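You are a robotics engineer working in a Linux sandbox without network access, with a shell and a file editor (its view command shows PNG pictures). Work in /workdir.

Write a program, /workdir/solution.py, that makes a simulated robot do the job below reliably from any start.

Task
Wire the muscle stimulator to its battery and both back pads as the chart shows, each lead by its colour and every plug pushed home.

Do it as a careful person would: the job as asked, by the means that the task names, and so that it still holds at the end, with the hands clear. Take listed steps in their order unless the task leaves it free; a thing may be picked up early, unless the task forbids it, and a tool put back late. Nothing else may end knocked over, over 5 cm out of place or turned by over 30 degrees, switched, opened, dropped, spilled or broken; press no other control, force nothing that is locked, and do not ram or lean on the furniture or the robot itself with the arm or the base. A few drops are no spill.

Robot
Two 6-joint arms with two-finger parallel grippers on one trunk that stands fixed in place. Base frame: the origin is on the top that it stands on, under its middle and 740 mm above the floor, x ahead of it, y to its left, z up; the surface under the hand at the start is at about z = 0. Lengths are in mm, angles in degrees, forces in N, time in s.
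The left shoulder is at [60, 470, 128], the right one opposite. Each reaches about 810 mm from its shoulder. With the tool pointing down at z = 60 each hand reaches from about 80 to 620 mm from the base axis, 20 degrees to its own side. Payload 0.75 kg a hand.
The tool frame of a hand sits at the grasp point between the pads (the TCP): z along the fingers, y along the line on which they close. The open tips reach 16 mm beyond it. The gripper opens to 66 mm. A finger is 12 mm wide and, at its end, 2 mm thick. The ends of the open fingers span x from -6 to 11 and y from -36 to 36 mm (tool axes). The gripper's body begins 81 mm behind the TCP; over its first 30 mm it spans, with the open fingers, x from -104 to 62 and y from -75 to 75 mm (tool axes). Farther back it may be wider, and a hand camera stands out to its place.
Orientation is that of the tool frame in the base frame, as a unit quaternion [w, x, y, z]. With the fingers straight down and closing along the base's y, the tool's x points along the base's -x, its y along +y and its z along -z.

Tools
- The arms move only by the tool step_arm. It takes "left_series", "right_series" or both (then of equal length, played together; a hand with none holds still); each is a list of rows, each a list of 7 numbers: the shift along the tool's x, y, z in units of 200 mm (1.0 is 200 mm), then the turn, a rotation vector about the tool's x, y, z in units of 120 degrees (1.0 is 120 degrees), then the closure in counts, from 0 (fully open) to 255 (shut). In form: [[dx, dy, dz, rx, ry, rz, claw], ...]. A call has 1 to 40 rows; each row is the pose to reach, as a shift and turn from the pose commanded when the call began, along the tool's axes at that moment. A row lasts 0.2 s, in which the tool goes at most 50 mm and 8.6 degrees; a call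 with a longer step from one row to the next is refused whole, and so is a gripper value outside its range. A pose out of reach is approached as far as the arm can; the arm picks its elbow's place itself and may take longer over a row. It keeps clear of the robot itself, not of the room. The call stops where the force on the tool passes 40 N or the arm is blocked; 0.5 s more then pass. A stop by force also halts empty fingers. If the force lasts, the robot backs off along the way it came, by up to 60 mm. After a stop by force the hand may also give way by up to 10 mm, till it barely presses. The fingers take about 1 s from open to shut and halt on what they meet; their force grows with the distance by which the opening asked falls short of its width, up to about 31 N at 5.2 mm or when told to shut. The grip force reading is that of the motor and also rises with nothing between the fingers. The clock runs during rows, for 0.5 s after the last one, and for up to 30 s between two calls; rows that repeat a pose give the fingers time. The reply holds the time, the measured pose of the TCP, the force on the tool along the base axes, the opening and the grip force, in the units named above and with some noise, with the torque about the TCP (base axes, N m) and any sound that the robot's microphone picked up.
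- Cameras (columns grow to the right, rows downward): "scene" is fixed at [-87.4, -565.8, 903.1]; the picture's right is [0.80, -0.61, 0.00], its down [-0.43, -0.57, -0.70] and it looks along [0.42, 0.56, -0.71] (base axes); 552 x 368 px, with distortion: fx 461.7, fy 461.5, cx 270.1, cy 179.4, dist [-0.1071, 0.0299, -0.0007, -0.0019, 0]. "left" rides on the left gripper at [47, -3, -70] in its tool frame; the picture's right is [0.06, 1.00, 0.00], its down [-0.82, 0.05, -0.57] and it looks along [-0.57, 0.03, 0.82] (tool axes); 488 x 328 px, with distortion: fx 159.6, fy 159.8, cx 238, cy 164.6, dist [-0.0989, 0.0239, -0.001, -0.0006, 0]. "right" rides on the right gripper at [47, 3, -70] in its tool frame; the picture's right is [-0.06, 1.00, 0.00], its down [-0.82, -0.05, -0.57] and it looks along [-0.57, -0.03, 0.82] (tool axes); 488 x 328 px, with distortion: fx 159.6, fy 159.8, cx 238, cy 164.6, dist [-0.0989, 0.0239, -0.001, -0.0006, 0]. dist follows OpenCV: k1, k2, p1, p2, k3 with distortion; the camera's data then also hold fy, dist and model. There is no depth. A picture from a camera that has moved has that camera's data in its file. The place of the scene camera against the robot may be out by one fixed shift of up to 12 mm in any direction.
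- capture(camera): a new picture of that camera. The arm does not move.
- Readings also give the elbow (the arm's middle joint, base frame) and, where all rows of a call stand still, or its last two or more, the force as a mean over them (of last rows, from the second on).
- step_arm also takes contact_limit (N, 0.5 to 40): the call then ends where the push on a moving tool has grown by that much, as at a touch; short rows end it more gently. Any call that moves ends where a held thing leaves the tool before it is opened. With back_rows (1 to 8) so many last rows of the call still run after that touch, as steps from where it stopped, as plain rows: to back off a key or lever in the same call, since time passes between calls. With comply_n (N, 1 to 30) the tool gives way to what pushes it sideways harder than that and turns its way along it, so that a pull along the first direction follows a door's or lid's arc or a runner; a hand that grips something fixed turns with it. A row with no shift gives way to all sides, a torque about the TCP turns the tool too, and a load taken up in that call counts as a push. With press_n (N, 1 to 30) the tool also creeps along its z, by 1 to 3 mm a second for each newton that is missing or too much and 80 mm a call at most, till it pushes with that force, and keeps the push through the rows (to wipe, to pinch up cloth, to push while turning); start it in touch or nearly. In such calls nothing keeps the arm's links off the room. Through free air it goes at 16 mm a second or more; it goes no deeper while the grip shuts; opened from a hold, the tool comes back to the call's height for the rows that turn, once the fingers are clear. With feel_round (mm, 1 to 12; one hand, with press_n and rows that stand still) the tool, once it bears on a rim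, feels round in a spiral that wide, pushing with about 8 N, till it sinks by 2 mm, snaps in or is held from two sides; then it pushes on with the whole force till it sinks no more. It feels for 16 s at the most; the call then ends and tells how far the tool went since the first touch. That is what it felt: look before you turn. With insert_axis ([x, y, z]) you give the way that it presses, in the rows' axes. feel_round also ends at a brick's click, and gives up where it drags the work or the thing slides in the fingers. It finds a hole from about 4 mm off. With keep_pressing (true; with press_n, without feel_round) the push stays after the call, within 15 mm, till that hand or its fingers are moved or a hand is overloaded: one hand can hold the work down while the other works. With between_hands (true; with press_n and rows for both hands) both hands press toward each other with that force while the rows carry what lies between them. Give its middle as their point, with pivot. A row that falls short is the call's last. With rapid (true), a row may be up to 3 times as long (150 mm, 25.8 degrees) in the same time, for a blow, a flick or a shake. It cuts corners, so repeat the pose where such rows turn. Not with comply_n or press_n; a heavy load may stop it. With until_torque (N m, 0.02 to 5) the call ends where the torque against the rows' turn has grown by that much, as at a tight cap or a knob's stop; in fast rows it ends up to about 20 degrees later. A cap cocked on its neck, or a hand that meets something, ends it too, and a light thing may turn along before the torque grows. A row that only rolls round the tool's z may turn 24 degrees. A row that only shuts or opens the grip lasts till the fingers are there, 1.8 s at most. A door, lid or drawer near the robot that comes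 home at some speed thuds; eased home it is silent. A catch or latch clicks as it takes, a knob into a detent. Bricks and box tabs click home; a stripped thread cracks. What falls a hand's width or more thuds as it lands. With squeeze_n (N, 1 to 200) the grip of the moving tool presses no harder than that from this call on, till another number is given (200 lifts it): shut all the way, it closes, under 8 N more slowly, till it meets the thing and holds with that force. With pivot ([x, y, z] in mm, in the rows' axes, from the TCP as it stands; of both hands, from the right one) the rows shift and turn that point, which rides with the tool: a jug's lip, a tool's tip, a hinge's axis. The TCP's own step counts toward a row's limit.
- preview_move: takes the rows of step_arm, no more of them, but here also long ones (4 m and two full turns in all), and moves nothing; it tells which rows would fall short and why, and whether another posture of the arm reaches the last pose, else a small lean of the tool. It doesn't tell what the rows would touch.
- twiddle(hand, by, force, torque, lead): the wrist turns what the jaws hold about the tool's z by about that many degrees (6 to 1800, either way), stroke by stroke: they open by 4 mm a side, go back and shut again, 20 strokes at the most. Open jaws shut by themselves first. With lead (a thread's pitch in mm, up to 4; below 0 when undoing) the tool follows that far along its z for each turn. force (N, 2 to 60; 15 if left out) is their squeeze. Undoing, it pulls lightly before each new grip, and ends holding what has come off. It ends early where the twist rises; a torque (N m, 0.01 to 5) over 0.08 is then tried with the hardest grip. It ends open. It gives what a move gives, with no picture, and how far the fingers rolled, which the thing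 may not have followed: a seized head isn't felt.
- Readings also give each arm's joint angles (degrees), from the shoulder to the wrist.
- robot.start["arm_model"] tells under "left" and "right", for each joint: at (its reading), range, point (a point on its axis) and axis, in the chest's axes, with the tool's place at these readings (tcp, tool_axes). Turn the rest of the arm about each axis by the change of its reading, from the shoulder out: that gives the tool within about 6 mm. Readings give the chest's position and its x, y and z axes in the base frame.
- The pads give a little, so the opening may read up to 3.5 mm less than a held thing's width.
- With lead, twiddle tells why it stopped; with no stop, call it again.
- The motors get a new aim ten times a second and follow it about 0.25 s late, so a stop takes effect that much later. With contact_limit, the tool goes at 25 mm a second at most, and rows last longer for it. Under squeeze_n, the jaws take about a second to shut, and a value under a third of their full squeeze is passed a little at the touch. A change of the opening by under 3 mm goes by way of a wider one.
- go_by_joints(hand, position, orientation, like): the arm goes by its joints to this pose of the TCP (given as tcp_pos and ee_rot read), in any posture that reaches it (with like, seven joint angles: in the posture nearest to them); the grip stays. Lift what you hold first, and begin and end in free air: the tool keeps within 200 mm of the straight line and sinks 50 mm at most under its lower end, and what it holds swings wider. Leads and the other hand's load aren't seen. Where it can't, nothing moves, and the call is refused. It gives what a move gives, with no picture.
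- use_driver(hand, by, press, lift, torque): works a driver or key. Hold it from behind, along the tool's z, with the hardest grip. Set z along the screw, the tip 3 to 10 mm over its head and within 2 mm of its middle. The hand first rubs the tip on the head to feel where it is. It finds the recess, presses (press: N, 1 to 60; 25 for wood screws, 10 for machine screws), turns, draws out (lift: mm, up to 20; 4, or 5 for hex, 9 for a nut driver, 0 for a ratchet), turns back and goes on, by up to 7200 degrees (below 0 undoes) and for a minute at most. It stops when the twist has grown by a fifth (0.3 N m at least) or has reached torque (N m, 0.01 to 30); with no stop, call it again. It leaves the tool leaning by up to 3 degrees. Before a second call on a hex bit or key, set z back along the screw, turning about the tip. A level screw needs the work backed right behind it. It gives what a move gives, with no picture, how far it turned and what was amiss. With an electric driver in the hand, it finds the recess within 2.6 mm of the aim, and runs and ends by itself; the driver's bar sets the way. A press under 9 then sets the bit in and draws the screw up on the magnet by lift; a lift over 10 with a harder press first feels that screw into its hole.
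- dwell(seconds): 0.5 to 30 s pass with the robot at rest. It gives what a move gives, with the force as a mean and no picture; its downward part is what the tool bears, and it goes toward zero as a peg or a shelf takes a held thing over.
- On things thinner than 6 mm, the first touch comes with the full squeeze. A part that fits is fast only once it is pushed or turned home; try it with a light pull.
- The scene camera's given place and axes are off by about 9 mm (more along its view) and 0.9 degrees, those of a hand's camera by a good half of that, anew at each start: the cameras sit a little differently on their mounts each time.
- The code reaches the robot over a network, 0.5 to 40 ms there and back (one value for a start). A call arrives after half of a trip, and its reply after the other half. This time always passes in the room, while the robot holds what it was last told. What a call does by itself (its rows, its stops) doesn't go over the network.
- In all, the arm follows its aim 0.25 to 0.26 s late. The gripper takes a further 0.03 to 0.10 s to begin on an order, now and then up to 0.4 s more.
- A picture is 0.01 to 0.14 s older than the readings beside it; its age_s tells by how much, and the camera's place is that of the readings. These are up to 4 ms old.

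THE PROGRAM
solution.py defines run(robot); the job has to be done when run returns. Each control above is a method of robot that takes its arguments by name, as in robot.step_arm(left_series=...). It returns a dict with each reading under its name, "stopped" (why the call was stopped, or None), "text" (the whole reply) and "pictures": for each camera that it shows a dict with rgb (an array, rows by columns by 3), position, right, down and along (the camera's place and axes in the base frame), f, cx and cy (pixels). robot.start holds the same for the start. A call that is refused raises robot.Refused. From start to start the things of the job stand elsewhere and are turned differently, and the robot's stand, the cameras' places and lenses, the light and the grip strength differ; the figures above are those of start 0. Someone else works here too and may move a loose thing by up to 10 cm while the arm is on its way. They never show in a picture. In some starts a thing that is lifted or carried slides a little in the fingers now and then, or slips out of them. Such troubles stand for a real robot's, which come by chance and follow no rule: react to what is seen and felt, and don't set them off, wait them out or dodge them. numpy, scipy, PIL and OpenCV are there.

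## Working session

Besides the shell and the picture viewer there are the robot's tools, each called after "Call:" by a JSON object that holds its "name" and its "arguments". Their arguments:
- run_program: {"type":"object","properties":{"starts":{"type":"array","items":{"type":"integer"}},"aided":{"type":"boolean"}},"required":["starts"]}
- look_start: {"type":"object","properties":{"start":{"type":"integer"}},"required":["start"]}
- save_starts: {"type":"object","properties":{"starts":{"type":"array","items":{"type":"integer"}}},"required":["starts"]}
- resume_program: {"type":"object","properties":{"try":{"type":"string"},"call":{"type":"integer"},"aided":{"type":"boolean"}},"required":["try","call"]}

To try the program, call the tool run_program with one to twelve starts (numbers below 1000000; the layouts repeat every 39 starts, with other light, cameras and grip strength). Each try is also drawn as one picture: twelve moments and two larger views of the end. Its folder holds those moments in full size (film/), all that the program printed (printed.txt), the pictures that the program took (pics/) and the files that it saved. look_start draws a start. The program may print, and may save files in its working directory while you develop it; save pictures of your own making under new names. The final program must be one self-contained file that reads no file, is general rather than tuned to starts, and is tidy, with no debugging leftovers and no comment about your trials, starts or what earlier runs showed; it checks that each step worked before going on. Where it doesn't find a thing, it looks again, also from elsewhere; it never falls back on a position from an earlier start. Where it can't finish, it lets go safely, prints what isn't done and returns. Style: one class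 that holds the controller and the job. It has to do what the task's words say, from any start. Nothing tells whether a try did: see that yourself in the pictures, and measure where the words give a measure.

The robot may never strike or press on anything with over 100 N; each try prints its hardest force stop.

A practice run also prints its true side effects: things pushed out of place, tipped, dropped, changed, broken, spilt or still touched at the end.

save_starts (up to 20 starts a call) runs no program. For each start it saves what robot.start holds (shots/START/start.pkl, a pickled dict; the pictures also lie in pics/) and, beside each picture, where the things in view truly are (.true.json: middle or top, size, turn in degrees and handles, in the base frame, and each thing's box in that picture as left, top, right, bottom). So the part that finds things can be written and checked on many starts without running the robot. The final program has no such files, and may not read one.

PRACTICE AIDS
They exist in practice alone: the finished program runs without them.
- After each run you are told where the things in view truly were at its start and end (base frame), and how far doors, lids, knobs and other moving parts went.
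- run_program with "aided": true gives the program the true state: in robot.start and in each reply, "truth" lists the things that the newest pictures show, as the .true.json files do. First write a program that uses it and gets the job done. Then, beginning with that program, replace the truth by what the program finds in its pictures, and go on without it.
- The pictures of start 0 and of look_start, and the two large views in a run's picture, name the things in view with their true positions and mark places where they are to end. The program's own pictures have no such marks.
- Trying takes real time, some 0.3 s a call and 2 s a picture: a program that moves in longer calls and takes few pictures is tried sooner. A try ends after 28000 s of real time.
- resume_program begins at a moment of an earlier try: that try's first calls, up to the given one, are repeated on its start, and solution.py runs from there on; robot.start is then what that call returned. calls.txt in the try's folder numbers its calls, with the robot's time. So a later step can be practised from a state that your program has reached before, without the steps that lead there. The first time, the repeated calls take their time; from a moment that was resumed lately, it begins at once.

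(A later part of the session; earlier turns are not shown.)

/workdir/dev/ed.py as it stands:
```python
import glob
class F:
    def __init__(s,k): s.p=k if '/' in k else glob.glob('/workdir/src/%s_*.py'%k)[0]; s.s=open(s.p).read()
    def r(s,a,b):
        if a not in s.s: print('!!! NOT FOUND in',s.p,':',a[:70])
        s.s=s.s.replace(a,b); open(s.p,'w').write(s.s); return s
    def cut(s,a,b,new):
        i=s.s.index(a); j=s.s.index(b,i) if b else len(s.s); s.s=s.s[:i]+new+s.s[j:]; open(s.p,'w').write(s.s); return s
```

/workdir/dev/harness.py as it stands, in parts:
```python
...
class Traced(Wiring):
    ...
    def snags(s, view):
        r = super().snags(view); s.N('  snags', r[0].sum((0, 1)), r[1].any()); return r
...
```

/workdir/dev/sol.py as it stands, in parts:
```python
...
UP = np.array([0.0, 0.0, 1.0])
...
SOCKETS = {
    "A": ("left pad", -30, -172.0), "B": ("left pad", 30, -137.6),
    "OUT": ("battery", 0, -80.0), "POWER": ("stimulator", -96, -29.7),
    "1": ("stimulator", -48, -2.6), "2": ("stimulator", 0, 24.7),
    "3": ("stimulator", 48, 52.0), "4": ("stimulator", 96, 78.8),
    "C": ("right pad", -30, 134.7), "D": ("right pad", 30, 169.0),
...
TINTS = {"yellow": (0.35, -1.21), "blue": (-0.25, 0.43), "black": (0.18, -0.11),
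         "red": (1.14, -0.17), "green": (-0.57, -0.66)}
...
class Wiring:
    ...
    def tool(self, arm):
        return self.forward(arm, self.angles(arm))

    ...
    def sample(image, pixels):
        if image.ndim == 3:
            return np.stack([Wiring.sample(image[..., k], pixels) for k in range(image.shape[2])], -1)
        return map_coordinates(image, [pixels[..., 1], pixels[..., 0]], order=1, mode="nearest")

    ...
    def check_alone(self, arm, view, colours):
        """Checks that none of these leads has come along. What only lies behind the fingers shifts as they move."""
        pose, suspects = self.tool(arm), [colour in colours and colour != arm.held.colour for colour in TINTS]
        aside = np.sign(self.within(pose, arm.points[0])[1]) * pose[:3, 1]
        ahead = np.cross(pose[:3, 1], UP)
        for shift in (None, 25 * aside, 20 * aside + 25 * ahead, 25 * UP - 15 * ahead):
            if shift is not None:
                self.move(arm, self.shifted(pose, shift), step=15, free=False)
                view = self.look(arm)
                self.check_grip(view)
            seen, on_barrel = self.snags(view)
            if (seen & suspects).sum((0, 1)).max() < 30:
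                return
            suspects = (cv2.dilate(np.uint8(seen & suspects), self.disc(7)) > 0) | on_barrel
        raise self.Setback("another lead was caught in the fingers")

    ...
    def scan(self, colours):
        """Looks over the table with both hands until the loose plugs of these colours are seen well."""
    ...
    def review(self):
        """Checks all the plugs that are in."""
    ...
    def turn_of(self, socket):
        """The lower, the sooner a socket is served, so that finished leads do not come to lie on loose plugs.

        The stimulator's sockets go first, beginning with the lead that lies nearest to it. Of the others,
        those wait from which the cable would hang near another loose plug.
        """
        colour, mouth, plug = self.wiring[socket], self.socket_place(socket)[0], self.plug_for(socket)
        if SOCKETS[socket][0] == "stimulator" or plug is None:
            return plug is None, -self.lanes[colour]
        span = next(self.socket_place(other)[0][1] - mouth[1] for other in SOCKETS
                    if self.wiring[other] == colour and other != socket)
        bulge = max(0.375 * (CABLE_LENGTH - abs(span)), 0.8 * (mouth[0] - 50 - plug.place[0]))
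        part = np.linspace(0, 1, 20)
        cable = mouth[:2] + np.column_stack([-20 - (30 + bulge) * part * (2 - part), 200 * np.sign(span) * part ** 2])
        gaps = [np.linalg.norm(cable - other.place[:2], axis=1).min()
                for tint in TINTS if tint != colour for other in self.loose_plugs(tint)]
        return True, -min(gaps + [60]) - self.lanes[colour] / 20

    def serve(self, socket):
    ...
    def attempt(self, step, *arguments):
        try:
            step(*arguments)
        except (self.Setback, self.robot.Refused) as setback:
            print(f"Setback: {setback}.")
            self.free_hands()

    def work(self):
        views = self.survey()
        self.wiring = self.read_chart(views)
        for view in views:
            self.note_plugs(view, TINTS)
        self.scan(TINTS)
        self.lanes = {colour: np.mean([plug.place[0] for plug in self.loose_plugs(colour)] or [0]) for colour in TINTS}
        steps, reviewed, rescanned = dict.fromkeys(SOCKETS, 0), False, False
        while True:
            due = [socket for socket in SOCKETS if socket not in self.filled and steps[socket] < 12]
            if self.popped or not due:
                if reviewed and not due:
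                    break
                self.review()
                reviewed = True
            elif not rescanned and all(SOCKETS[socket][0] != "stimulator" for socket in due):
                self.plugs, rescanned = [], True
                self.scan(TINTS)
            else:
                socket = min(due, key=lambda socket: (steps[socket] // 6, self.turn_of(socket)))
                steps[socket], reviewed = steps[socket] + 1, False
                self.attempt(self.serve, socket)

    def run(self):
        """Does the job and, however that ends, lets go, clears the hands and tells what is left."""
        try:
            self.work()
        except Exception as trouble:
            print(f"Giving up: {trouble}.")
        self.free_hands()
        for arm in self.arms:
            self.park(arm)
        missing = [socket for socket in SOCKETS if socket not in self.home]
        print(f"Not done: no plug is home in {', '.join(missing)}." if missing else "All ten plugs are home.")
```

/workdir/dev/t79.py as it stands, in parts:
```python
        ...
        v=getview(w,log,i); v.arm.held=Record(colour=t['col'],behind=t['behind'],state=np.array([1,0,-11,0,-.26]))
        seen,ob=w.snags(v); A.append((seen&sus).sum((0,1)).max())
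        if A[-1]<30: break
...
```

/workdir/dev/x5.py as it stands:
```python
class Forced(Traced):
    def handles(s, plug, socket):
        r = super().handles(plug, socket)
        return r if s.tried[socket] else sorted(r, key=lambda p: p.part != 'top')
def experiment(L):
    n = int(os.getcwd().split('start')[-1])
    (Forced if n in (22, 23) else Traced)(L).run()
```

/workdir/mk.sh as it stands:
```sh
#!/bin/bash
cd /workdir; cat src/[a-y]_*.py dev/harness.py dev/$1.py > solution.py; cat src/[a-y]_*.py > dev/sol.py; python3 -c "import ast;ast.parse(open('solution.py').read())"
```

View /workdir/v/a.png

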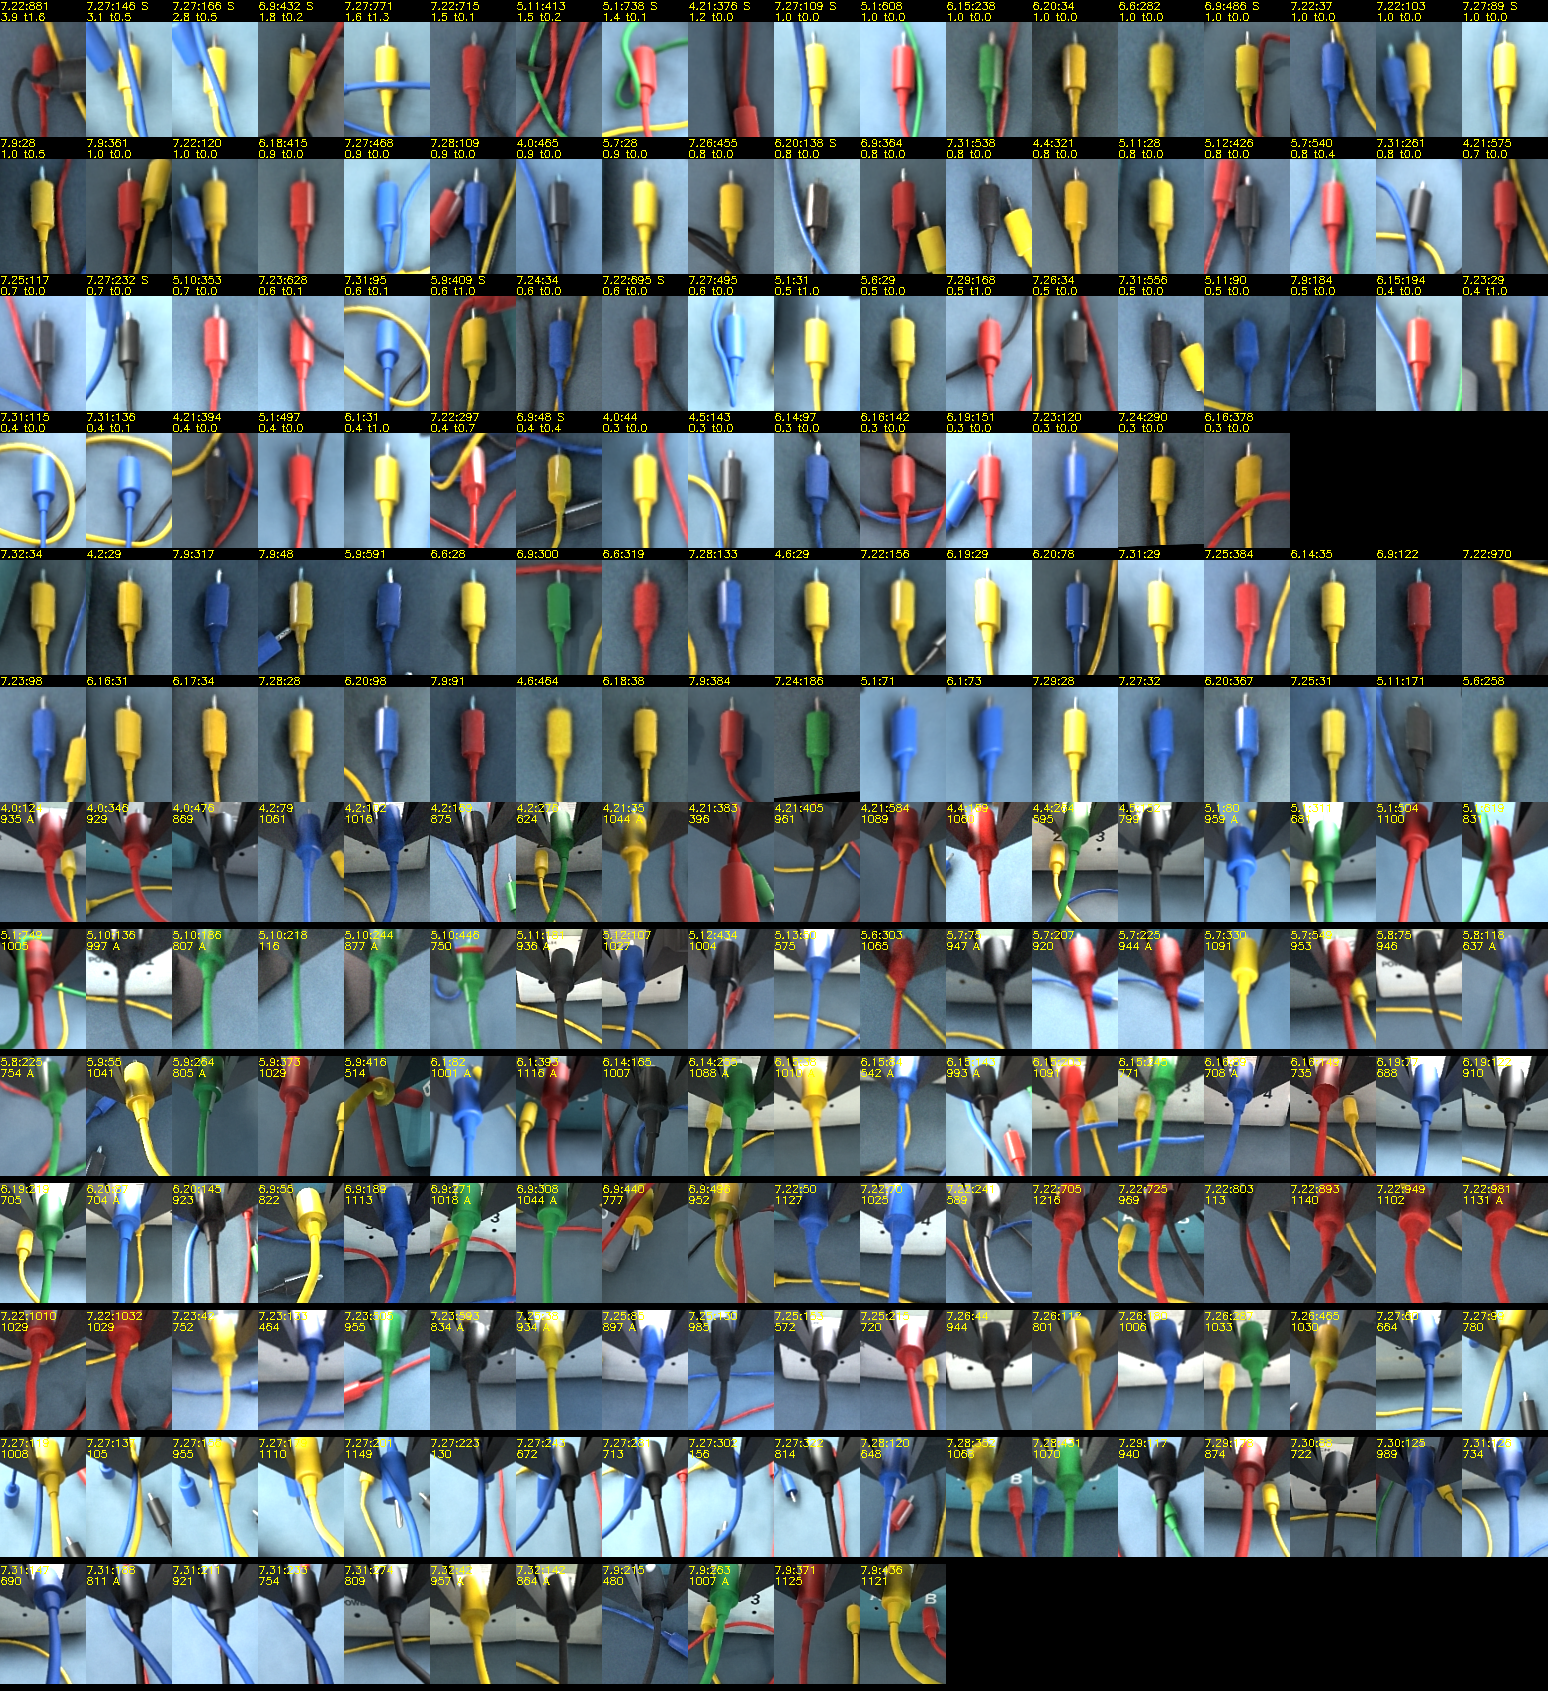

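```bash
cd /workdir/dev; cat > e.py <<'EOF'
from ed import F
F('f').r('''pose, suspects = self.tool(arm), [colour in colours and colour != arm.held.colour for colour in TINTS]''','pose, suspects = self.tool(arm), True').r('self.snags(view)','self.snags(view, colours)')
F('e').r('def snags(self, view):','def snags(self, view, colours):').r('''        seen = np.dstack([self.sample(view.leads[colour], pixels) > 0.5 for colour in TINTS])
''','''        seen = np.dstack([self.sample(view.leads[colour], pixels) > 0.5 for colour in TINTS])
        seen &= [colour in colours and colour != held.colour for colour in TINTS]
''').r('each of the leads shows','each of these leads shows')
F('./harness.py').r('def snags(s, view):','def snags(s, *a):').r('super().snags(view)','super().snags(*a)')
EOF
python3 e.py; cd ..; ./mk.sh x3; cd dev; sed -i "s/w.snags(v)/w.snags(v,TINTS)/; s/\[:36\]/[:0]/" t79.py; python3 t79.py
```

```text
469 0.7185501066098081
```

View /workdir/v/a.png

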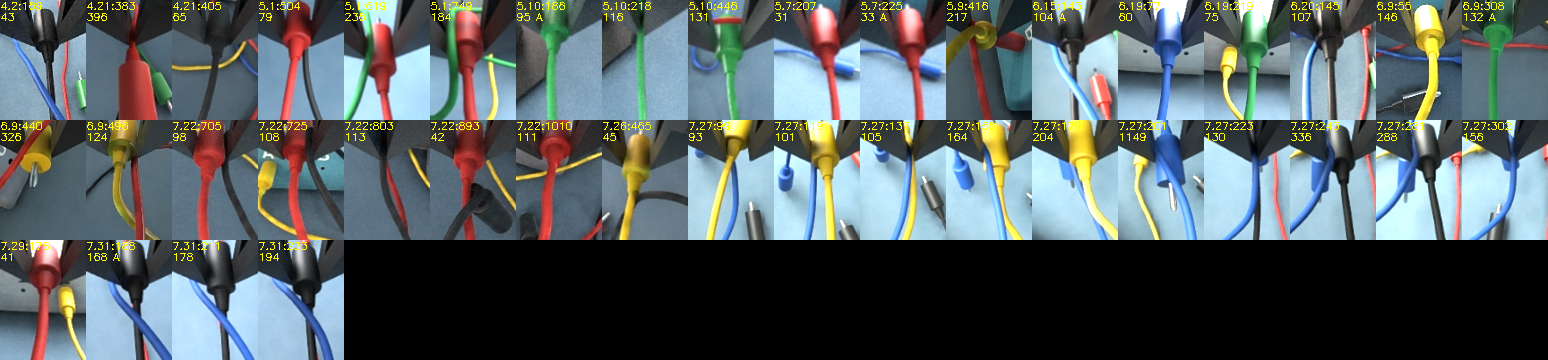

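```bash
cd /workdir/dev; cat > e.py <<'EOF'
from ed import F
F('f').r('25 * UP - 15 * ahead)','40 * aside - 15 * ahead + 20 * UP)')
F('g').r('''        those wait from which the cable would hang near another loose plug.
''','''        those wait from which the cable would hang near another loose plug, above all the black one,
        which is hard to see and holds the lightest device.
''').r('- self.lanes[colour] / 20\n','- self.lanes[colour] / 20 + 20 * (colour == "black")\n').cut('            if self.popped or not due:','    def run(self)','''            socket = min(due, key=lambda socket: (steps[socket] // 6, self.turn_of(socket)), default=None)
            if self.popped or not due:
                if reviewed and not due:
                    break
                self.review()
                reviewed = True
            elif not rescanned and SOCKETS[socket][0] != "stimulator":
                self.plugs, rescanned = [], True
                self.scan(TINTS)
            else:
                steps[socket], reviewed = steps[socket] + 1, False
                self.attempt(self.serve, socket)

''')
F('./x5.py').r('(22, 23)','(22,)')
EOF
python3 e.py; cd ..; ./mk.sh x5
```

```text
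(no output)
```

Call:
{"name": "run_program", "arguments": {"starts": [22,27,31,33,34,35,36,37,38,21,3,2], "aided": true}}

```text
start 22: the program ran to its end; ended at 892 s after 779 calls; force stops 0; side effects: none; picture: runs/019_start22/film.png
truly, at the start (base frame, mm): green lead middle [163.0, 107.0, 3.0]; green plug middle [187.0, 370.0, 8.0], turned -5.0 degrees; green plug middle [137.0, -155.0, 8.0], turned 174.0 degrees; red lead middle [235.0, -36.0, 3.0]; red plug middle [227.0, 228.0, 8.0], turned 131.0 degrees; red plug middle [242.0, -299.0, 8.0], turned 165.0 degrees; black lead middle [295.0, 100.0, 3.0]; black plug middle [285.0, 361.0, 8.0], turned 3.0 degrees; black plug middle [301.0, -162.0, 8.0], turned -179.0 degrees; blue lead middle [349.0, 34.0, 3.0]; blue plug middle [332.0, 279.0, 8.0], turned -22.0 degrees; blue plug middle [385.0, -217.0, 8.0], turned -180.0 degrees; yellow lead middle [362.0, 140.0, 3.0]; yellow plug middle [344.0, 399.0, 8.0], turned 3.0 degrees; yellow plug middle [360.0, -118.0, 8.0], turned -174.0 degrees; muscle stimulator middle [485.0, 44.0, 43.0], turned -90.0 degrees
truly, at the end (base frame, mm): green lead middle [293.0, -98.0, 16.0]; green plug middle [423.0, -4.0, 40.0], turned 88.0 degrees; green plug middle [421.0, -215.0, 40.0], turned -87.0 degrees; red lead middle [321.0, 168.0, 23.0]; red plug middle [424.0, 330.0, 40.0], turned 90.0 degrees; red plug middle [423.0, 92.0, 40.0], turned 90.0 degrees; black lead middle [306.0, 132.0, 22.0]; black plug middle [421.0, 228.0, 40.0], turned 89.0 degrees; black plug middle [421.0, 140.0, 40.0], turned 90.0 degrees; blue lead middle [345.0, -19.0, 28.0]; blue plug middle [423.0, -51.0, 40.0], turned -89.0 degrees; blue plug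 middle [416.0, -155.0, 40.0], turned 94.0 degrees; yellow lead middle [369.0, 172.0, 26.0]; yellow plug middle [423.0, 390.0, 40.0], turned 90.0 degrees; yellow plug middle [423.0, 44.0, 40.0], turned -98.0 degrees; smooth roller middle [295.0, -430.0, 24.0], turned -90.0 degrees
Setback: the yellow plug is not in the fingers.
Setback: the yellow plug is not in the fingers.
All ten plugs are home.

start 27: the program ran to its end; ended at 605 s after 555 calls; force stops 0; side effects: none; picture: runs/019_start27/film.png
truly, at the start (base frame, mm): green lead middle [197.0, 27.0, 3.0]; green plug middle [215.0, 290.0, 8.0], turned -3.0 degrees; green plug middle [177.0, -236.0, 8.0], turned 175.0 degrees; red lead middle [252.0, -45.0, 3.0]; red plug middle [252.0, 219.0, 8.0], turned 129.0 degrees; red plug middle [251.0, -309.0, 8.0], turned 163.0 degrees; black lead middle [306.0, 36.0, 3.0]; black plug middle [301.0, 297.0, 8.0], turned 2.0 degrees; black plug middle [309.0, -226.0, 8.0], turned 180.0 degrees; blue lead middle [375.0, -89.0, 3.0]; blue plug middle [396.0, 174.0, 8.0], turned 175.0 degrees; blue plug middle [356.0, -352.0, 8.0], turned -3.0 degrees; yellow lead middle [356.0, -6.0, 3.0]; yellow plug middle [363.0, 258.0, 8.0], turned 178.0 degrees; yellow plug middle [351.0, -270.0, 8.0], turned 0.0 degrees; muscle stimulator middle [454.0, -51.0, 43.0], turned -90.0 degrees
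truly, at the end (base frame, mm): green lead middle [275.0, -184.0, 18.0]; green plug middle [392.0, -98.0, 40.0], turned -91.0 degrees; green plug middle [413.0, -309.0, 40.0], turned -87.0 degrees; red lead middle [289.0, 101.0, 18.0]; red plug middle [419.0, 238.0, 40.0], turned 94.0 degrees; red plug middle [394.0, -2.0, 40.0], turned 88.0 degrees; black lead middle [302.0, 57.0, 18.0]; black plug middle [416.0, 126.0, 41.0], turned 94.0 degrees; black plug middle [391.0, 46.0, 40.0], turned -92.0 degrees; blue lead middle [340.0, -158.0, 20.0]; blue plug middle [391.0, -146.0, 40.0], turned 89.0 degrees; blue plug middle [410.0, -249.0, 40.0], turned 95.0 degrees; yellow lead middle [299.0, 114.0, 14.0]; yellow plug middle [414.0, 297.0, 40.0], turned -85.0 degrees; yellow plug middle [393.0, -50.0, 40.0], turned -92.0 degrees; ridged roller middle [295.0, -474.0, 24.0], turned -90.0 degrees
All ten plugs are home.

start 31: the program ran to its end; ended at 589 s after 563 calls; force stops 0; side effects: none; picture: runs/019_start31/film.png
truly, at the start (base frame, mm): green lead middle [213.0, -4.0, 3.0]; green plug middle [207.0, 260.0, 8.0], turned 2.0 degrees; green plug middle [217.0, -268.0, 8.0], turned -180.0 degrees; red lead middle [271.0, -50.0, 3.0]; red plug middle [268.0, 214.0, 8.0], turned 129.0 degrees; red plug middle [274.0, -313.0, 8.0], turned 165.0 degrees; black lead middle [327.0, 88.0, 4.0]; black plug middle [338.0, 348.0, 8.0], turned -2.0 degrees; black plug middle [303.0, -170.0, 8.0], turned 170.0 degrees; blue lead middle [330.0, -83.0, 3.0]; blue plug middle [334.0, 178.0, 8.0], turned -171.0 degrees; blue plug middle [326.0, -346.0, 8.0], turned 1.0 degrees; yellow lead middle [387.0, -34.0, 3.0]; yellow plug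 middle [387.0, 230.0, 8.0], turned 179.0 degrees; yellow plug middle [390.0, -298.0, 8.0], turned 1.0 degrees; muscle stimulator middle [461.0, -3.0, 43.0], turned -89.0 degrees
truly, at the end (base frame, mm): green lead middle [277.0, -150.0, 17.0]; green plug middle [402.0, -52.0, 40.0], turned -89.0 degrees; green plug middle [412.0, -267.0, 40.0], turned -86.0 degrees; red lead middle [289.0, 151.0, 22.0]; red plug middle [423.0, 288.0, 40.0], turned 90.0 degrees; red plug middle [400.0, 43.0, 40.0], turned -89.0 degrees; black lead middle [324.0, 138.0, 25.0]; black plug middle [421.0, 178.0, 40.0], turned 80.0 degrees; black plug middle [397.0, 91.0, 40.0], turned -90.0 degrees; blue lead middle [336.0, -102.0, 17.0]; blue plug middle [402.0, -100.0, 40.0], turned 91.0 degrees; blue plug middle [408.0, -208.0, 40.0], turned 92.0 degrees; yellow lead middle [349.0, 144.0, 16.0]; yellow plug middle [423.0, 348.0, 40.0], turned 91.0 degrees; yellow plug middle [400.0, -4.0, 40.0], turned 91.0 degrees; ridged roller middle [295.0, -424.0, 24.0], turned -90.0 degrees
All ten plugs are home.

start 33: the program ran to its end; ended at 554 s after 517 calls; force stops 0; side effects: none; picture: runs/019_start33/film.png
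truly, at the start (base frame, mm): green lead middle [162.0, 41.0, 3.0]; green plug middle [186.0, 304.0, 8.0], turned -4.0 degrees; green plug middle [137.0, -222.0, 8.0], turned 174.0 degrees; red lead middle [221.0, -97.0, 3.0]; red plug middle [179.0, 164.0, 8.0], turned 14.0 degrees; red plug middle [220.0, -359.0, 8.0], turned 174.0 degrees; black lead middle [265.0, -3.0, 3.0]; black plug middle [271.0, 258.0, 8.0], turned -3.0 degrees; black plug middle [320.0, -254.0, 8.0], turned -150.0 degrees; blue lead middle [332.0, 56.0, 3.0]; blue plug middle [342.0, 320.0, 8.0], turned 177.0 degrees; blue plug middle [324.0, -208.0, 8.0], turned -1.0 degrees; yellow lead middle [407.0, 35.0, 3.0]; yellow plug middle [406.0, 299.0, 8.0], turned 179.0 degrees; yellow plug middle [409.0, -229.0, 8.0], turned 1.0 degrees; battery box middle [468.0, 175.0, 40.0], turned -95.0 degrees
truly, at the end (base frame, mm): green lead middle [293.0, -140.0, 16.0]; green plug middle [424.0, -54.0, 40.0], turned -89.0 degrees; green plug middle [423.0, -260.0, 40.0], turned -93.0 degrees; red lead middle [294.0, 172.0, 18.0]; red plug middle [423.0, 277.0, 40.0], turned 91.0 degrees; red plug middle [423.0, 42.0, 40.0], turned -90.0 degrees; black lead middle [288.0, 110.0, 18.0]; black plug middle [406.0, 182.0, 40.0], turned -95.0 degrees; black plug middle [421.0, 90.0, 40.0], turned -89.0 degrees; blue lead middle [322.0, -97.0, 16.0]; blue plug middle [424.0, -102.0, 40.0], turned 90.0 degrees; blue plug middle [423.0, -200.0, 40.0], turned 90.0 degrees; yellow lead middle [349.0, 142.0, 16.0]; yellow plug middle [424.0, 337.0, 40.0], turned -97.0 degrees; yellow plug middle [423.0, -6.0, 40.0], turned 90.0 degrees; ridged roller middle [295.0, -424.0, 24.0], turned -90.0 degrees
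All ten plugs are home.

start 34: the program ran to its end; ended at 594 s after 600 calls; force stops 0; side effects: none; picture: runs/019_start34/film.png
truly, at the start (base frame, mm): green lead middle [140.0, 91.0, 3.0]; green plug middle [112.0, 353.0, 8.0], turned 7.0 degrees; green plug middle [166.0, -172.0, 8.0], turned -175.0 degrees; red lead middle [208.0, -11.0, 3.0]; red plug middle [185.0, 252.0, 8.0], turned 6.0 degrees; red plug middle [230.0, -274.0, 8.0], turned -175.0 degrees; black lead middle [233.0, 148.0, 3.0]; black plug middle [251.0, 409.0, 8.0], turned -3.0 degrees; black plug middle [190.0, -109.0, 8.0], turned 166.0 degrees; blue lead middle [266.0, 62.0, 3.0]; blue plug middle [268.0, 324.0, 8.0], turned 179.0 degrees; blue plug middle [271.0, -200.0, 8.0], turned -6.0 degrees; yellow lead middle [297.0, 136.0, 3.0]; yellow plug middle [322.0, 394.0, 8.0], turned 172.0 degrees; yellow plug middle [249.0, -117.0, 8.0], turned -5.0 degrees; left back pad middle [412.0, 365.0, 48.0], turned -89.0 degrees
truly, at the end (base frame, mm): green lead middle [244.0, -77.0, 17.0]; green plug middle [373.0, -4.0, 40.0], turned 88.0 degrees; green plug middle [363.0, -209.0, 40.0], turned 97.0 degrees; red lead middle [241.0, 214.0, 16.0]; red plug middle [351.0, 338.0, 40.0], turned 88.0 degrees; red plug middle [374.0, 92.0, 40.0], turned -90.0 degrees; black lead middle [255.0, 180.0, 19.0]; black plug middle [367.0, 219.0, 40.0], turned -91.0 degrees; black plug middle [371.0, 140.0, 40.0], turned 89.0 degrees; blue lead middle [316.0, -47.0, 17.0]; blue plug middle [374.0, -52.0, 40.0], turned -89.0 degrees; blue plug middle [360.0, -149.0, 40.0], turned 93.0 degrees; yellow lead middle [286.0, 195.0, 15.0]; yellow plug middle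 [353.0, 398.0, 40.0], turned -91.0 degrees; yellow plug middle [374.0, 44.0, 40.0], turned 92.0 degrees; smooth roller middle [245.0, -430.0, 24.0], turned -90.0 degrees
Setback: another lead was caught in the fingers.
Setback: another lead was caught in the fingers.
All ten plugs are home.

start 35: the program ran to its end; ended at 617 s after 550 calls; force stops 0; side effects: none; picture: runs/019_start35/film.png
truly, at the start (base frame, mm): green lead middle [194.0, 15.0, 3.0]; green plug middle [185.0, 279.0, 8.0], turned 3.0 degrees; green plug middle [200.0, -249.0, 8.0], turned -179.0 degrees; red lead middle [263.0, -10.0, 3.0]; red plug middle [236.0, 253.0, 8.0], turned 134.0 degrees; red plug middle [288.0, -273.0, 8.0], turned 170.0 degrees; black lead middle [318.0, 119.0, 3.0]; black plug middle [340.0, 379.0, 8.0], turned -4.0 degrees; black plug middle [299.0, -142.0, 8.0], turned 176.0 degrees; blue lead middle [342.0, -25.0, 3.0]; blue plug middle [297.0, 235.0, 8.0], turned -169.0 degrees; blue plug middle [365.0, -287.0, 8.0], turned 8.0 degrees; yellow lead middle [376.0, 66.0, 3.0]; yellow plug middle [389.0, 329.0, 8.0], turned 176.0 degrees; yellow plug middle [364.0, -198.0, 8.0], turned -2.0 degrees; muscle stimulator middle [467.0, -4.0, 43.0], turned -91.0 degrees
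truly, at the end (base frame, mm): green lead middle [275.0, -135.0, 19.0]; green plug middle [405.0, -50.0, 40.0], turned -91.0 degrees; green plug middle [404.0, -260.0, 40.0], turned -91.0 degrees; red lead middle [306.0, 139.0, 19.0]; red plug middle [419.0, 276.0, 40.0], turned 88.0 degrees; red plug middle [407.0, 46.0, 40.0], turned -91.0 degrees; black lead middle [342.0, 105.0, 18.0]; black plug middle [421.0, 178.0, 40.0], turned 89.0 degrees; black plug middle [406.0, 94.0, 40.0], turned 89.0 degrees; blue lead middle [325.0, -75.0, 20.0]; blue plug middle [404.0, -98.0, 40.0], turned 88.0 degrees; blue plug middle [406.0, -200.0, 40.0], turned -89.0 degrees; yellow lead middle [352.0, 138.0, 15.0]; yellow plug middle [421.0, 336.0, 40.0], turned -92.0 degrees; yellow plug middle [406.0, -2.0, 40.0], turned 88.0 degrees; ridged roller middle [295.0, -424.0, 24.0], turned -90.0 degrees
All ten plugs are home.

start 36: the program ran to its end; ended at 571 s after 536 calls; force stops 0; side effects: none; picture: runs/019_start36/film.png
truly, at the start (base frame, mm): green lead middle [187.0, 82.0, 3.0]; green plug middle [162.0, 344.0, 8.0], turned 6.0 degrees; green plug middle [210.0, -181.0, 8.0], turned -176.0 degrees; red lead middle [266.0, -13.0, 3.0]; red plug middle [241.0, 249.0, 8.0], turned 114.0 degrees; red plug middle [290.0, -276.0, 8.0], turned 168.0 degrees; black lead middle [279.0, 108.0, 3.0]; black plug middle [260.0, 369.0, 8.0], turned 5.0 degrees; black plug middle [296.0, -153.0, 8.0], turned -177.0 degrees; blue lead middle [358.0, -85.0, 3.0]; blue plug middle [323.0, 177.0, 8.0], turned -173.0 degrees; blue plug middle [396.0, -346.0, 8.0], turned 9.0 degrees; yellow lead middle [387.0, 138.0, 3.0]; yellow plug middle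 [381.0, 401.0, 8.0], turned -179.0 degrees; yellow plug middle [395.0, -126.0, 8.0], turned 2.0 degrees; muscle stimulator middle [485.0, -6.0, 43.0], turned -90.0 degrees
truly, at the end (base frame, mm): green lead middle [295.0, -135.0, 18.0]; green plug middle [423.0, -54.0, 40.0], turned -90.0 degrees; green plug middle [424.0, -260.0, 40.0], turned -93.0 degrees; red lead middle [298.0, 154.0, 19.0]; red plug middle [422.0, 280.0, 40.0], turned 89.0 degrees; red plug middle [423.0, 42.0, 40.0], turned -88.0 degrees; black lead middle [292.0, 127.0, 17.0]; black plug middle [421.0, 177.0, 40.0], turned 89.0 degrees; black plug middle [420.0, 90.0, 40.0], turned 89.0 degrees; blue lead middle [294.0, -129.0, 17.0]; blue plug middle [423.0, -102.0, 40.0], turned -90.0 degrees; blue plug middle [423.0, -200.0, 40.0], turned -90.0 degrees; yellow lead middle [316.0, 167.0, 15.0]; yellow plug middle [422.0, 340.0, 40.0], turned 78.0 degrees; yellow plug middle [422.0, -6.0, 40.0], turned 91.0 degrees; ridged roller middle [295.0, -424.0, 24.0], turned -90.0 degrees
All ten plugs are home.

start 37: the program ran to its end; ended at 561 s after 525 calls; force stops 0; side effects: none; picture: runs/019_start37/film.png
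truly, at the start (base frame, mm): green lead middle [187.0, -51.0, 3.0]; green plug middle [185.0, 213.0, 8.0], turned 1.0 degrees; green plug middle [186.0, -315.0, 8.0], turned 179.0 degrees; red lead middle [271.0, -49.0, 3.0]; red plug middle [311.0, 211.0, 8.0], turned 173.0 degrees; red plug middle [233.0, -310.0, 8.0], turned -4.0 degrees; black lead middle [298.0, 97.0, 3.0]; black plug middle [298.0, 356.0, 8.0], turned -5.0 degrees; black plug middle [290.0, -161.0, 8.0], turned 178.0 degrees; blue lead middle [330.0, 27.0, 3.0]; blue plug middle [318.0, 291.0, 8.0], turned -178.0 degrees; blue plug middle [343.0, -237.0, 8.0], turned 4.0 degrees; yellow lead middle [369.0, 99.0, 3.0]; yellow plug middle [347.0, 362.0, 8.0], turned -176.0 degrees; yellow plug middle [394.0, -163.0, 8.0], turned 6.0 degrees; muscle stimulator middle [483.0, -6.0, 43.0], turned -90.0 degrees
truly, at the end (base frame, mm): green lead middle [289.0, -146.0, 17.0]; green plug middle [421.0, -54.0, 40.0], turned -89.0 degrees; green plug middle [420.0, -259.0, 40.0], turned -88.0 degrees; red lead middle [294.0, 157.0, 16.0]; red plug middle [423.0, 280.0, 40.0], turned 90.0 degrees; red plug middle [420.0, 41.0, 40.0], turned -89.0 degrees; black lead middle [293.0, 120.0, 18.0]; black plug middle [420.0, 177.0, 40.0], turned -89.0 degrees; black plug middle [418.0, 89.0, 40.0], turned 102.0 degrees; blue lead middle [342.0, -88.0, 15.0]; blue plug middle [421.0, -102.0, 40.0], turned 90.0 degrees; blue plug middle [416.0, -199.0, 40.0], turned 94.0 degrees; yellow lead middle [319.0, 162.0, 14.0]; yellow plug middle [423.0, 340.0, 40.0], turned -86.0 degrees; yellow plug middle [421.0, -7.0, 40.0], turned 91.0 degrees; ridged roller middle [295.0, -424.0, 24.0], turned -90.0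 degrees
All ten plugs are home.

start 38: the program ran to its end; ended at 538 s after 506 calls; force stops 0; side effects: none; picture: runs/019_start38/film.png
truly, at the start (base frame, mm): green lead middle [194.0, 145.0, 3.0]; green plug middle [215.0, 408.0, 8.0], turned -4.0 degrees; green plug middle [171.0, -118.0, 8.0], turned 174.0 degrees; red lead middle [238.0, -71.0, 3.0]; red plug middle [237.0, 193.0, 8.0], turned 130.0 degrees; red plug middle [239.0, -335.0, 8.0], turned 164.0 degrees; black lead middle [275.0, 127.0, 3.0]; black plug middle [265.0, 388.0, 8.0], turned 3.0 degrees; black plug middle [283.0, -135.0, 8.0], turned -179.0 degrees; blue lead middle [311.0, -93.0, 3.0]; blue plug middle [306.0, 171.0, 8.0], turned -179.0 degrees; blue plug middle [323.0, -356.0, 8.0], turned 1.0 degrees; yellow lead middle [333.0, 24.0, 3.0]; yellow plug middle [363.0, 286.0, 8.0], turned 172.0 degrees; yellow plug middle [304.0, -238.0, 8.0], turned -3.0 degrees; right back pad middle [464.0, -231.0, 48.0], turned -97.0 degrees
truly, at the end (base frame, mm): green lead middle [307.0, -115.0, 20.0]; green plug middle [413.0, -51.0, 40.0], turned -88.0 degrees; green plug middle [424.0, -266.0, 40.0], turned -91.0 degrees; red lead middle [283.0, 179.0, 15.0]; red plug middle [397.0, 294.0, 40.0], turned 84.0 degrees; red plug middle [408.0, 45.0, 40.0], turned -88.0 degrees; black lead middle [315.0, 154.0, 20.0]; black plug middle [406.0, 183.0, 41.0], turned 88.0 degrees; black plug middle [405.0, 93.0, 40.0], turned -86.0 degrees; blue lead middle [329.0, -114.0, 21.0]; blue plug middle [415.0, -99.0, 40.0], turned 91.0 degrees; blue plug middle [424.0, -206.0, 40.0], turned -90.0 degrees; yellow lead middle [326.0, 150.0, 17.0]; yellow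 plug middle [411.0, -3.0, 40.0], turned 95.0 degrees; ridged roller middle [295.0, -424.0, 24.0], turned -90.0 degrees; smooth roller middle [295.0, -480.0, 24.0], turned -90.0 degrees
All ten plugs are home.

start 21: the program ran to its end; ended at 547 s after 522 calls; force stops 0; side effects: none; picture: runs/019_start21/film.png
truly, at the start (base frame, mm): green lead middle [185.0, -39.0, 3.0]; green plug middle [202.0, 225.0, 8.0], turned -3.0 degrees; green plug middle [166.0, -302.0, 8.0], turned 175.0 degrees; red lead middle [273.0, -36.0, 3.0]; red plug middle [253.0, 227.0, 8.0], turned 4.0 degrees; red plug middle [292.0, -297.0, 8.0], turned -177.0 degrees; black lead middle [269.0, 96.0, 3.0]; black plug middle [264.0, 357.0, 8.0], turned 2.0 degrees; black plug middle [262.0, -165.0, 8.0], turned 179.0 degrees; blue lead middle [325.0, -2.0, 3.0]; blue plug middle [310.0, 262.0, 8.0], turned -177.0 degrees; blue plug middle [343.0, -265.0, 8.0], turned 4.0 degrees; yellow lead middle [348.0, 96.0, 3.0]; yellow plug middle [337.0, 360.0, 8.0], turned -178.0 degrees; yellow plug middle [361.0, -168.0, 8.0], turned 4.0 degrees; muscle stimulator middle [485.0, -6.0, 43.0], turned -90.0 degrees
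truly, at the end (base frame, mm): green lead middle [292.0, -144.0, 16.0]; green plug middle [423.0, -54.0, 40.0], turned -89.0 degrees; green plug middle [423.0, -260.0, 40.0], turned -92.0 degrees; red lead middle [296.0, 139.0, 19.0]; red plug middle [411.0, 288.0, 40.0], turned 100.0 degrees; red plug middle [424.0, 42.0, 40.0], turned -90.0 degrees; black lead middle [300.0, 123.0, 19.0]; black plug middle [418.0, 180.0, 40.0], turned 85.0 degrees; black plug middle [421.0, 90.0, 40.0], turned -92.0 degrees; blue lead middle [347.0, -89.0, 15.0]; blue plug middle [424.0, -102.0, 40.0], turned 90.0 degrees; blue plug middle [422.0, -200.0, 40.0], turned 90.0 degrees; yellow lead middle [312.0, 155.0, 14.0]; yellow plug middle [401.0, 347.0, 40.0], turned -79.0 degrees; yellow plug middle [424.0, -6.0, 40.0], turned 94.0 degrees; ridged roller middle [295.0, -424.0, 24.0], turned -90.0 degrees
All ten plugs are home.

start 3: the program ran to its end; ended at 548 s after 506 calls; force stops 0; side effects: none; picture: runs/019_start3/film.png
truly, at the start (base frame, mm): green lead middle [172.0, -60.0, 3.0]; green plug middle [202.0, 202.0, 8.0], turned -6.0 degrees; green plug middle [140.0, -322.0, 8.0], turned 172.0 degrees; red lead middle [273.0, 149.0, 3.0]; red plug middle [307.0, 410.0, 8.0], turned -7.0 degrees; red plug middle [235.0, -112.0, 8.0], turned 172.0 degrees; black lead middle [260.0, 53.0, 3.0]; black plug middle [239.0, 313.0, 8.0], turned 5.0 degrees; black plug middle [282.0, -207.0, 8.0], turned -177.0 degrees; blue lead middle [322.0, 20.0, 3.0]; blue plug middle [321.0, 284.0, 8.0], turned 180.0 degrees; blue plug middle [325.0, -244.0, 8.0], turned 1.0 degrees; yellow lead middle [366.0, 107.0, 3.0]; yellow plug middle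 [354.0, 371.0, 8.0], turned -178.0 degrees; yellow plug middle [381.0, -157.0, 8.0], turned 4.0 degrees; battery box middle [470.0, 172.0, 40.0], turned -91.0 degrees
truly, at the end (base frame, mm): green lead middle [289.0, -150.0, 16.0]; green plug middle [423.0, -54.0, 40.0], turned -89.0 degrees; green plug middle [415.0, -266.0, 40.0], turned -85.0 degrees; red lead middle [295.0, 167.0, 17.0]; red plug middle [422.0, 280.0, 40.0], turned -88.0 degrees; red plug middle [423.0, 42.0, 40.0], turned -91.0 degrees; black lead middle [295.0, 99.0, 20.0]; black plug middle [406.0, 173.0, 40.0], turned -91.0 degrees; black plug middle [420.0, 90.0, 40.0], turned -90.0 degrees; blue lead middle [328.0, -98.0, 16.0]; blue plug middle [424.0, -102.0, 40.0], turned 90.0 degrees; blue plug middle [409.0, -207.0, 40.0], turned 96.0 degrees; yellow lead middle [317.0, 166.0, 15.0]; yellow plug middle [423.0, 340.0, 40.0], turned -89.0 degrees; yellow plug middle [423.0, -6.0, 40.0], turned 92.0 degrees; ridged roller middle [295.0, -424.0, 24.0], turned -90.0 degrees
All ten plugs are home.

start 2: the program ran to its end; ended at 652 s after 599 calls; force stops 0; side effects: none; picture: runs/019_start2/film.png
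truly, at the start (base frame, mm): green lead middle [218.0, 43.0, 3.0]; green plug middle [211.0, 307.0, 8.0], turned 2.0 degrees; green plug middle [225.0, -221.0, 8.0], turned -179.0 degrees; red lead middle [239.0, -106.0, 3.0]; red plug middle [243.0, 158.0, 8.0], turned 0.0 degrees; red plug middle [232.0, -370.0, 8.0], turned 178.0 degrees; black lead middle [283.0, 17.0, 3.0]; black plug middle [275.0, 279.0, 8.0], turned 2.0 degrees; black plug middle [289.0, -245.0, 8.0], turned -179.0 degrees; blue lead middle [332.0, -54.0, 3.0]; blue plug middle [333.0, 210.0, 8.0], turned 179.0 degrees; blue plug middle [333.0, -318.0, 8.0], turned 1.0 degrees; yellow lead middle [378.0, -53.0, 3.0]; yellow plug middle [371.0, 211.0, 8.0], turned -179.0 degrees; yellow plug middle [388.0, -316.0, 8.0], turned 3.0 degrees; battery box middle [485.0, 128.0, 40.0], turned -90.0 degrees
truly, at the end (base frame, mm): green lead middle [298.0, -191.0, 33.0]; green plug middle [423.0, -104.0, 40.0], turned 90.0 degrees; green plug middle [421.0, -322.0, 40.0], turned -90.0 degrees; red lead middle [302.0, 75.0, 15.0]; red plug middle [418.0, 225.0, 40.0], turned 98.0 degrees; red plug middle [423.0, -8.0, 40.0], turned -101.0 degrees; black lead middle [301.0, 52.0, 15.0]; black plug middle [420.0, 127.0, 40.0], turned 90.0 degrees; black plug middle [421.0, 40.0, 40.0], turned -91.0 degrees; blue lead middle [298.0, -171.0, 17.0]; blue plug middle [423.0, -152.0, 40.0], turned -90.0 degrees; blue plug middle [422.0, -263.0, 40.0], turned -92.0 degrees; yellow lead middle [350.0, 79.0, 17.0]; yellow plug middle [410.0, 284.0, 40.0], turned 99.0 degrees; yellow plug middle [423.0, -56.0, 40.0], turned 90.0 degrees; ridged roller middle [295.0, -474.0, 24.0], turned -90.0 degrees
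Setback: the blue plug sits askew in the fingers.
All ten plugs are home.
```

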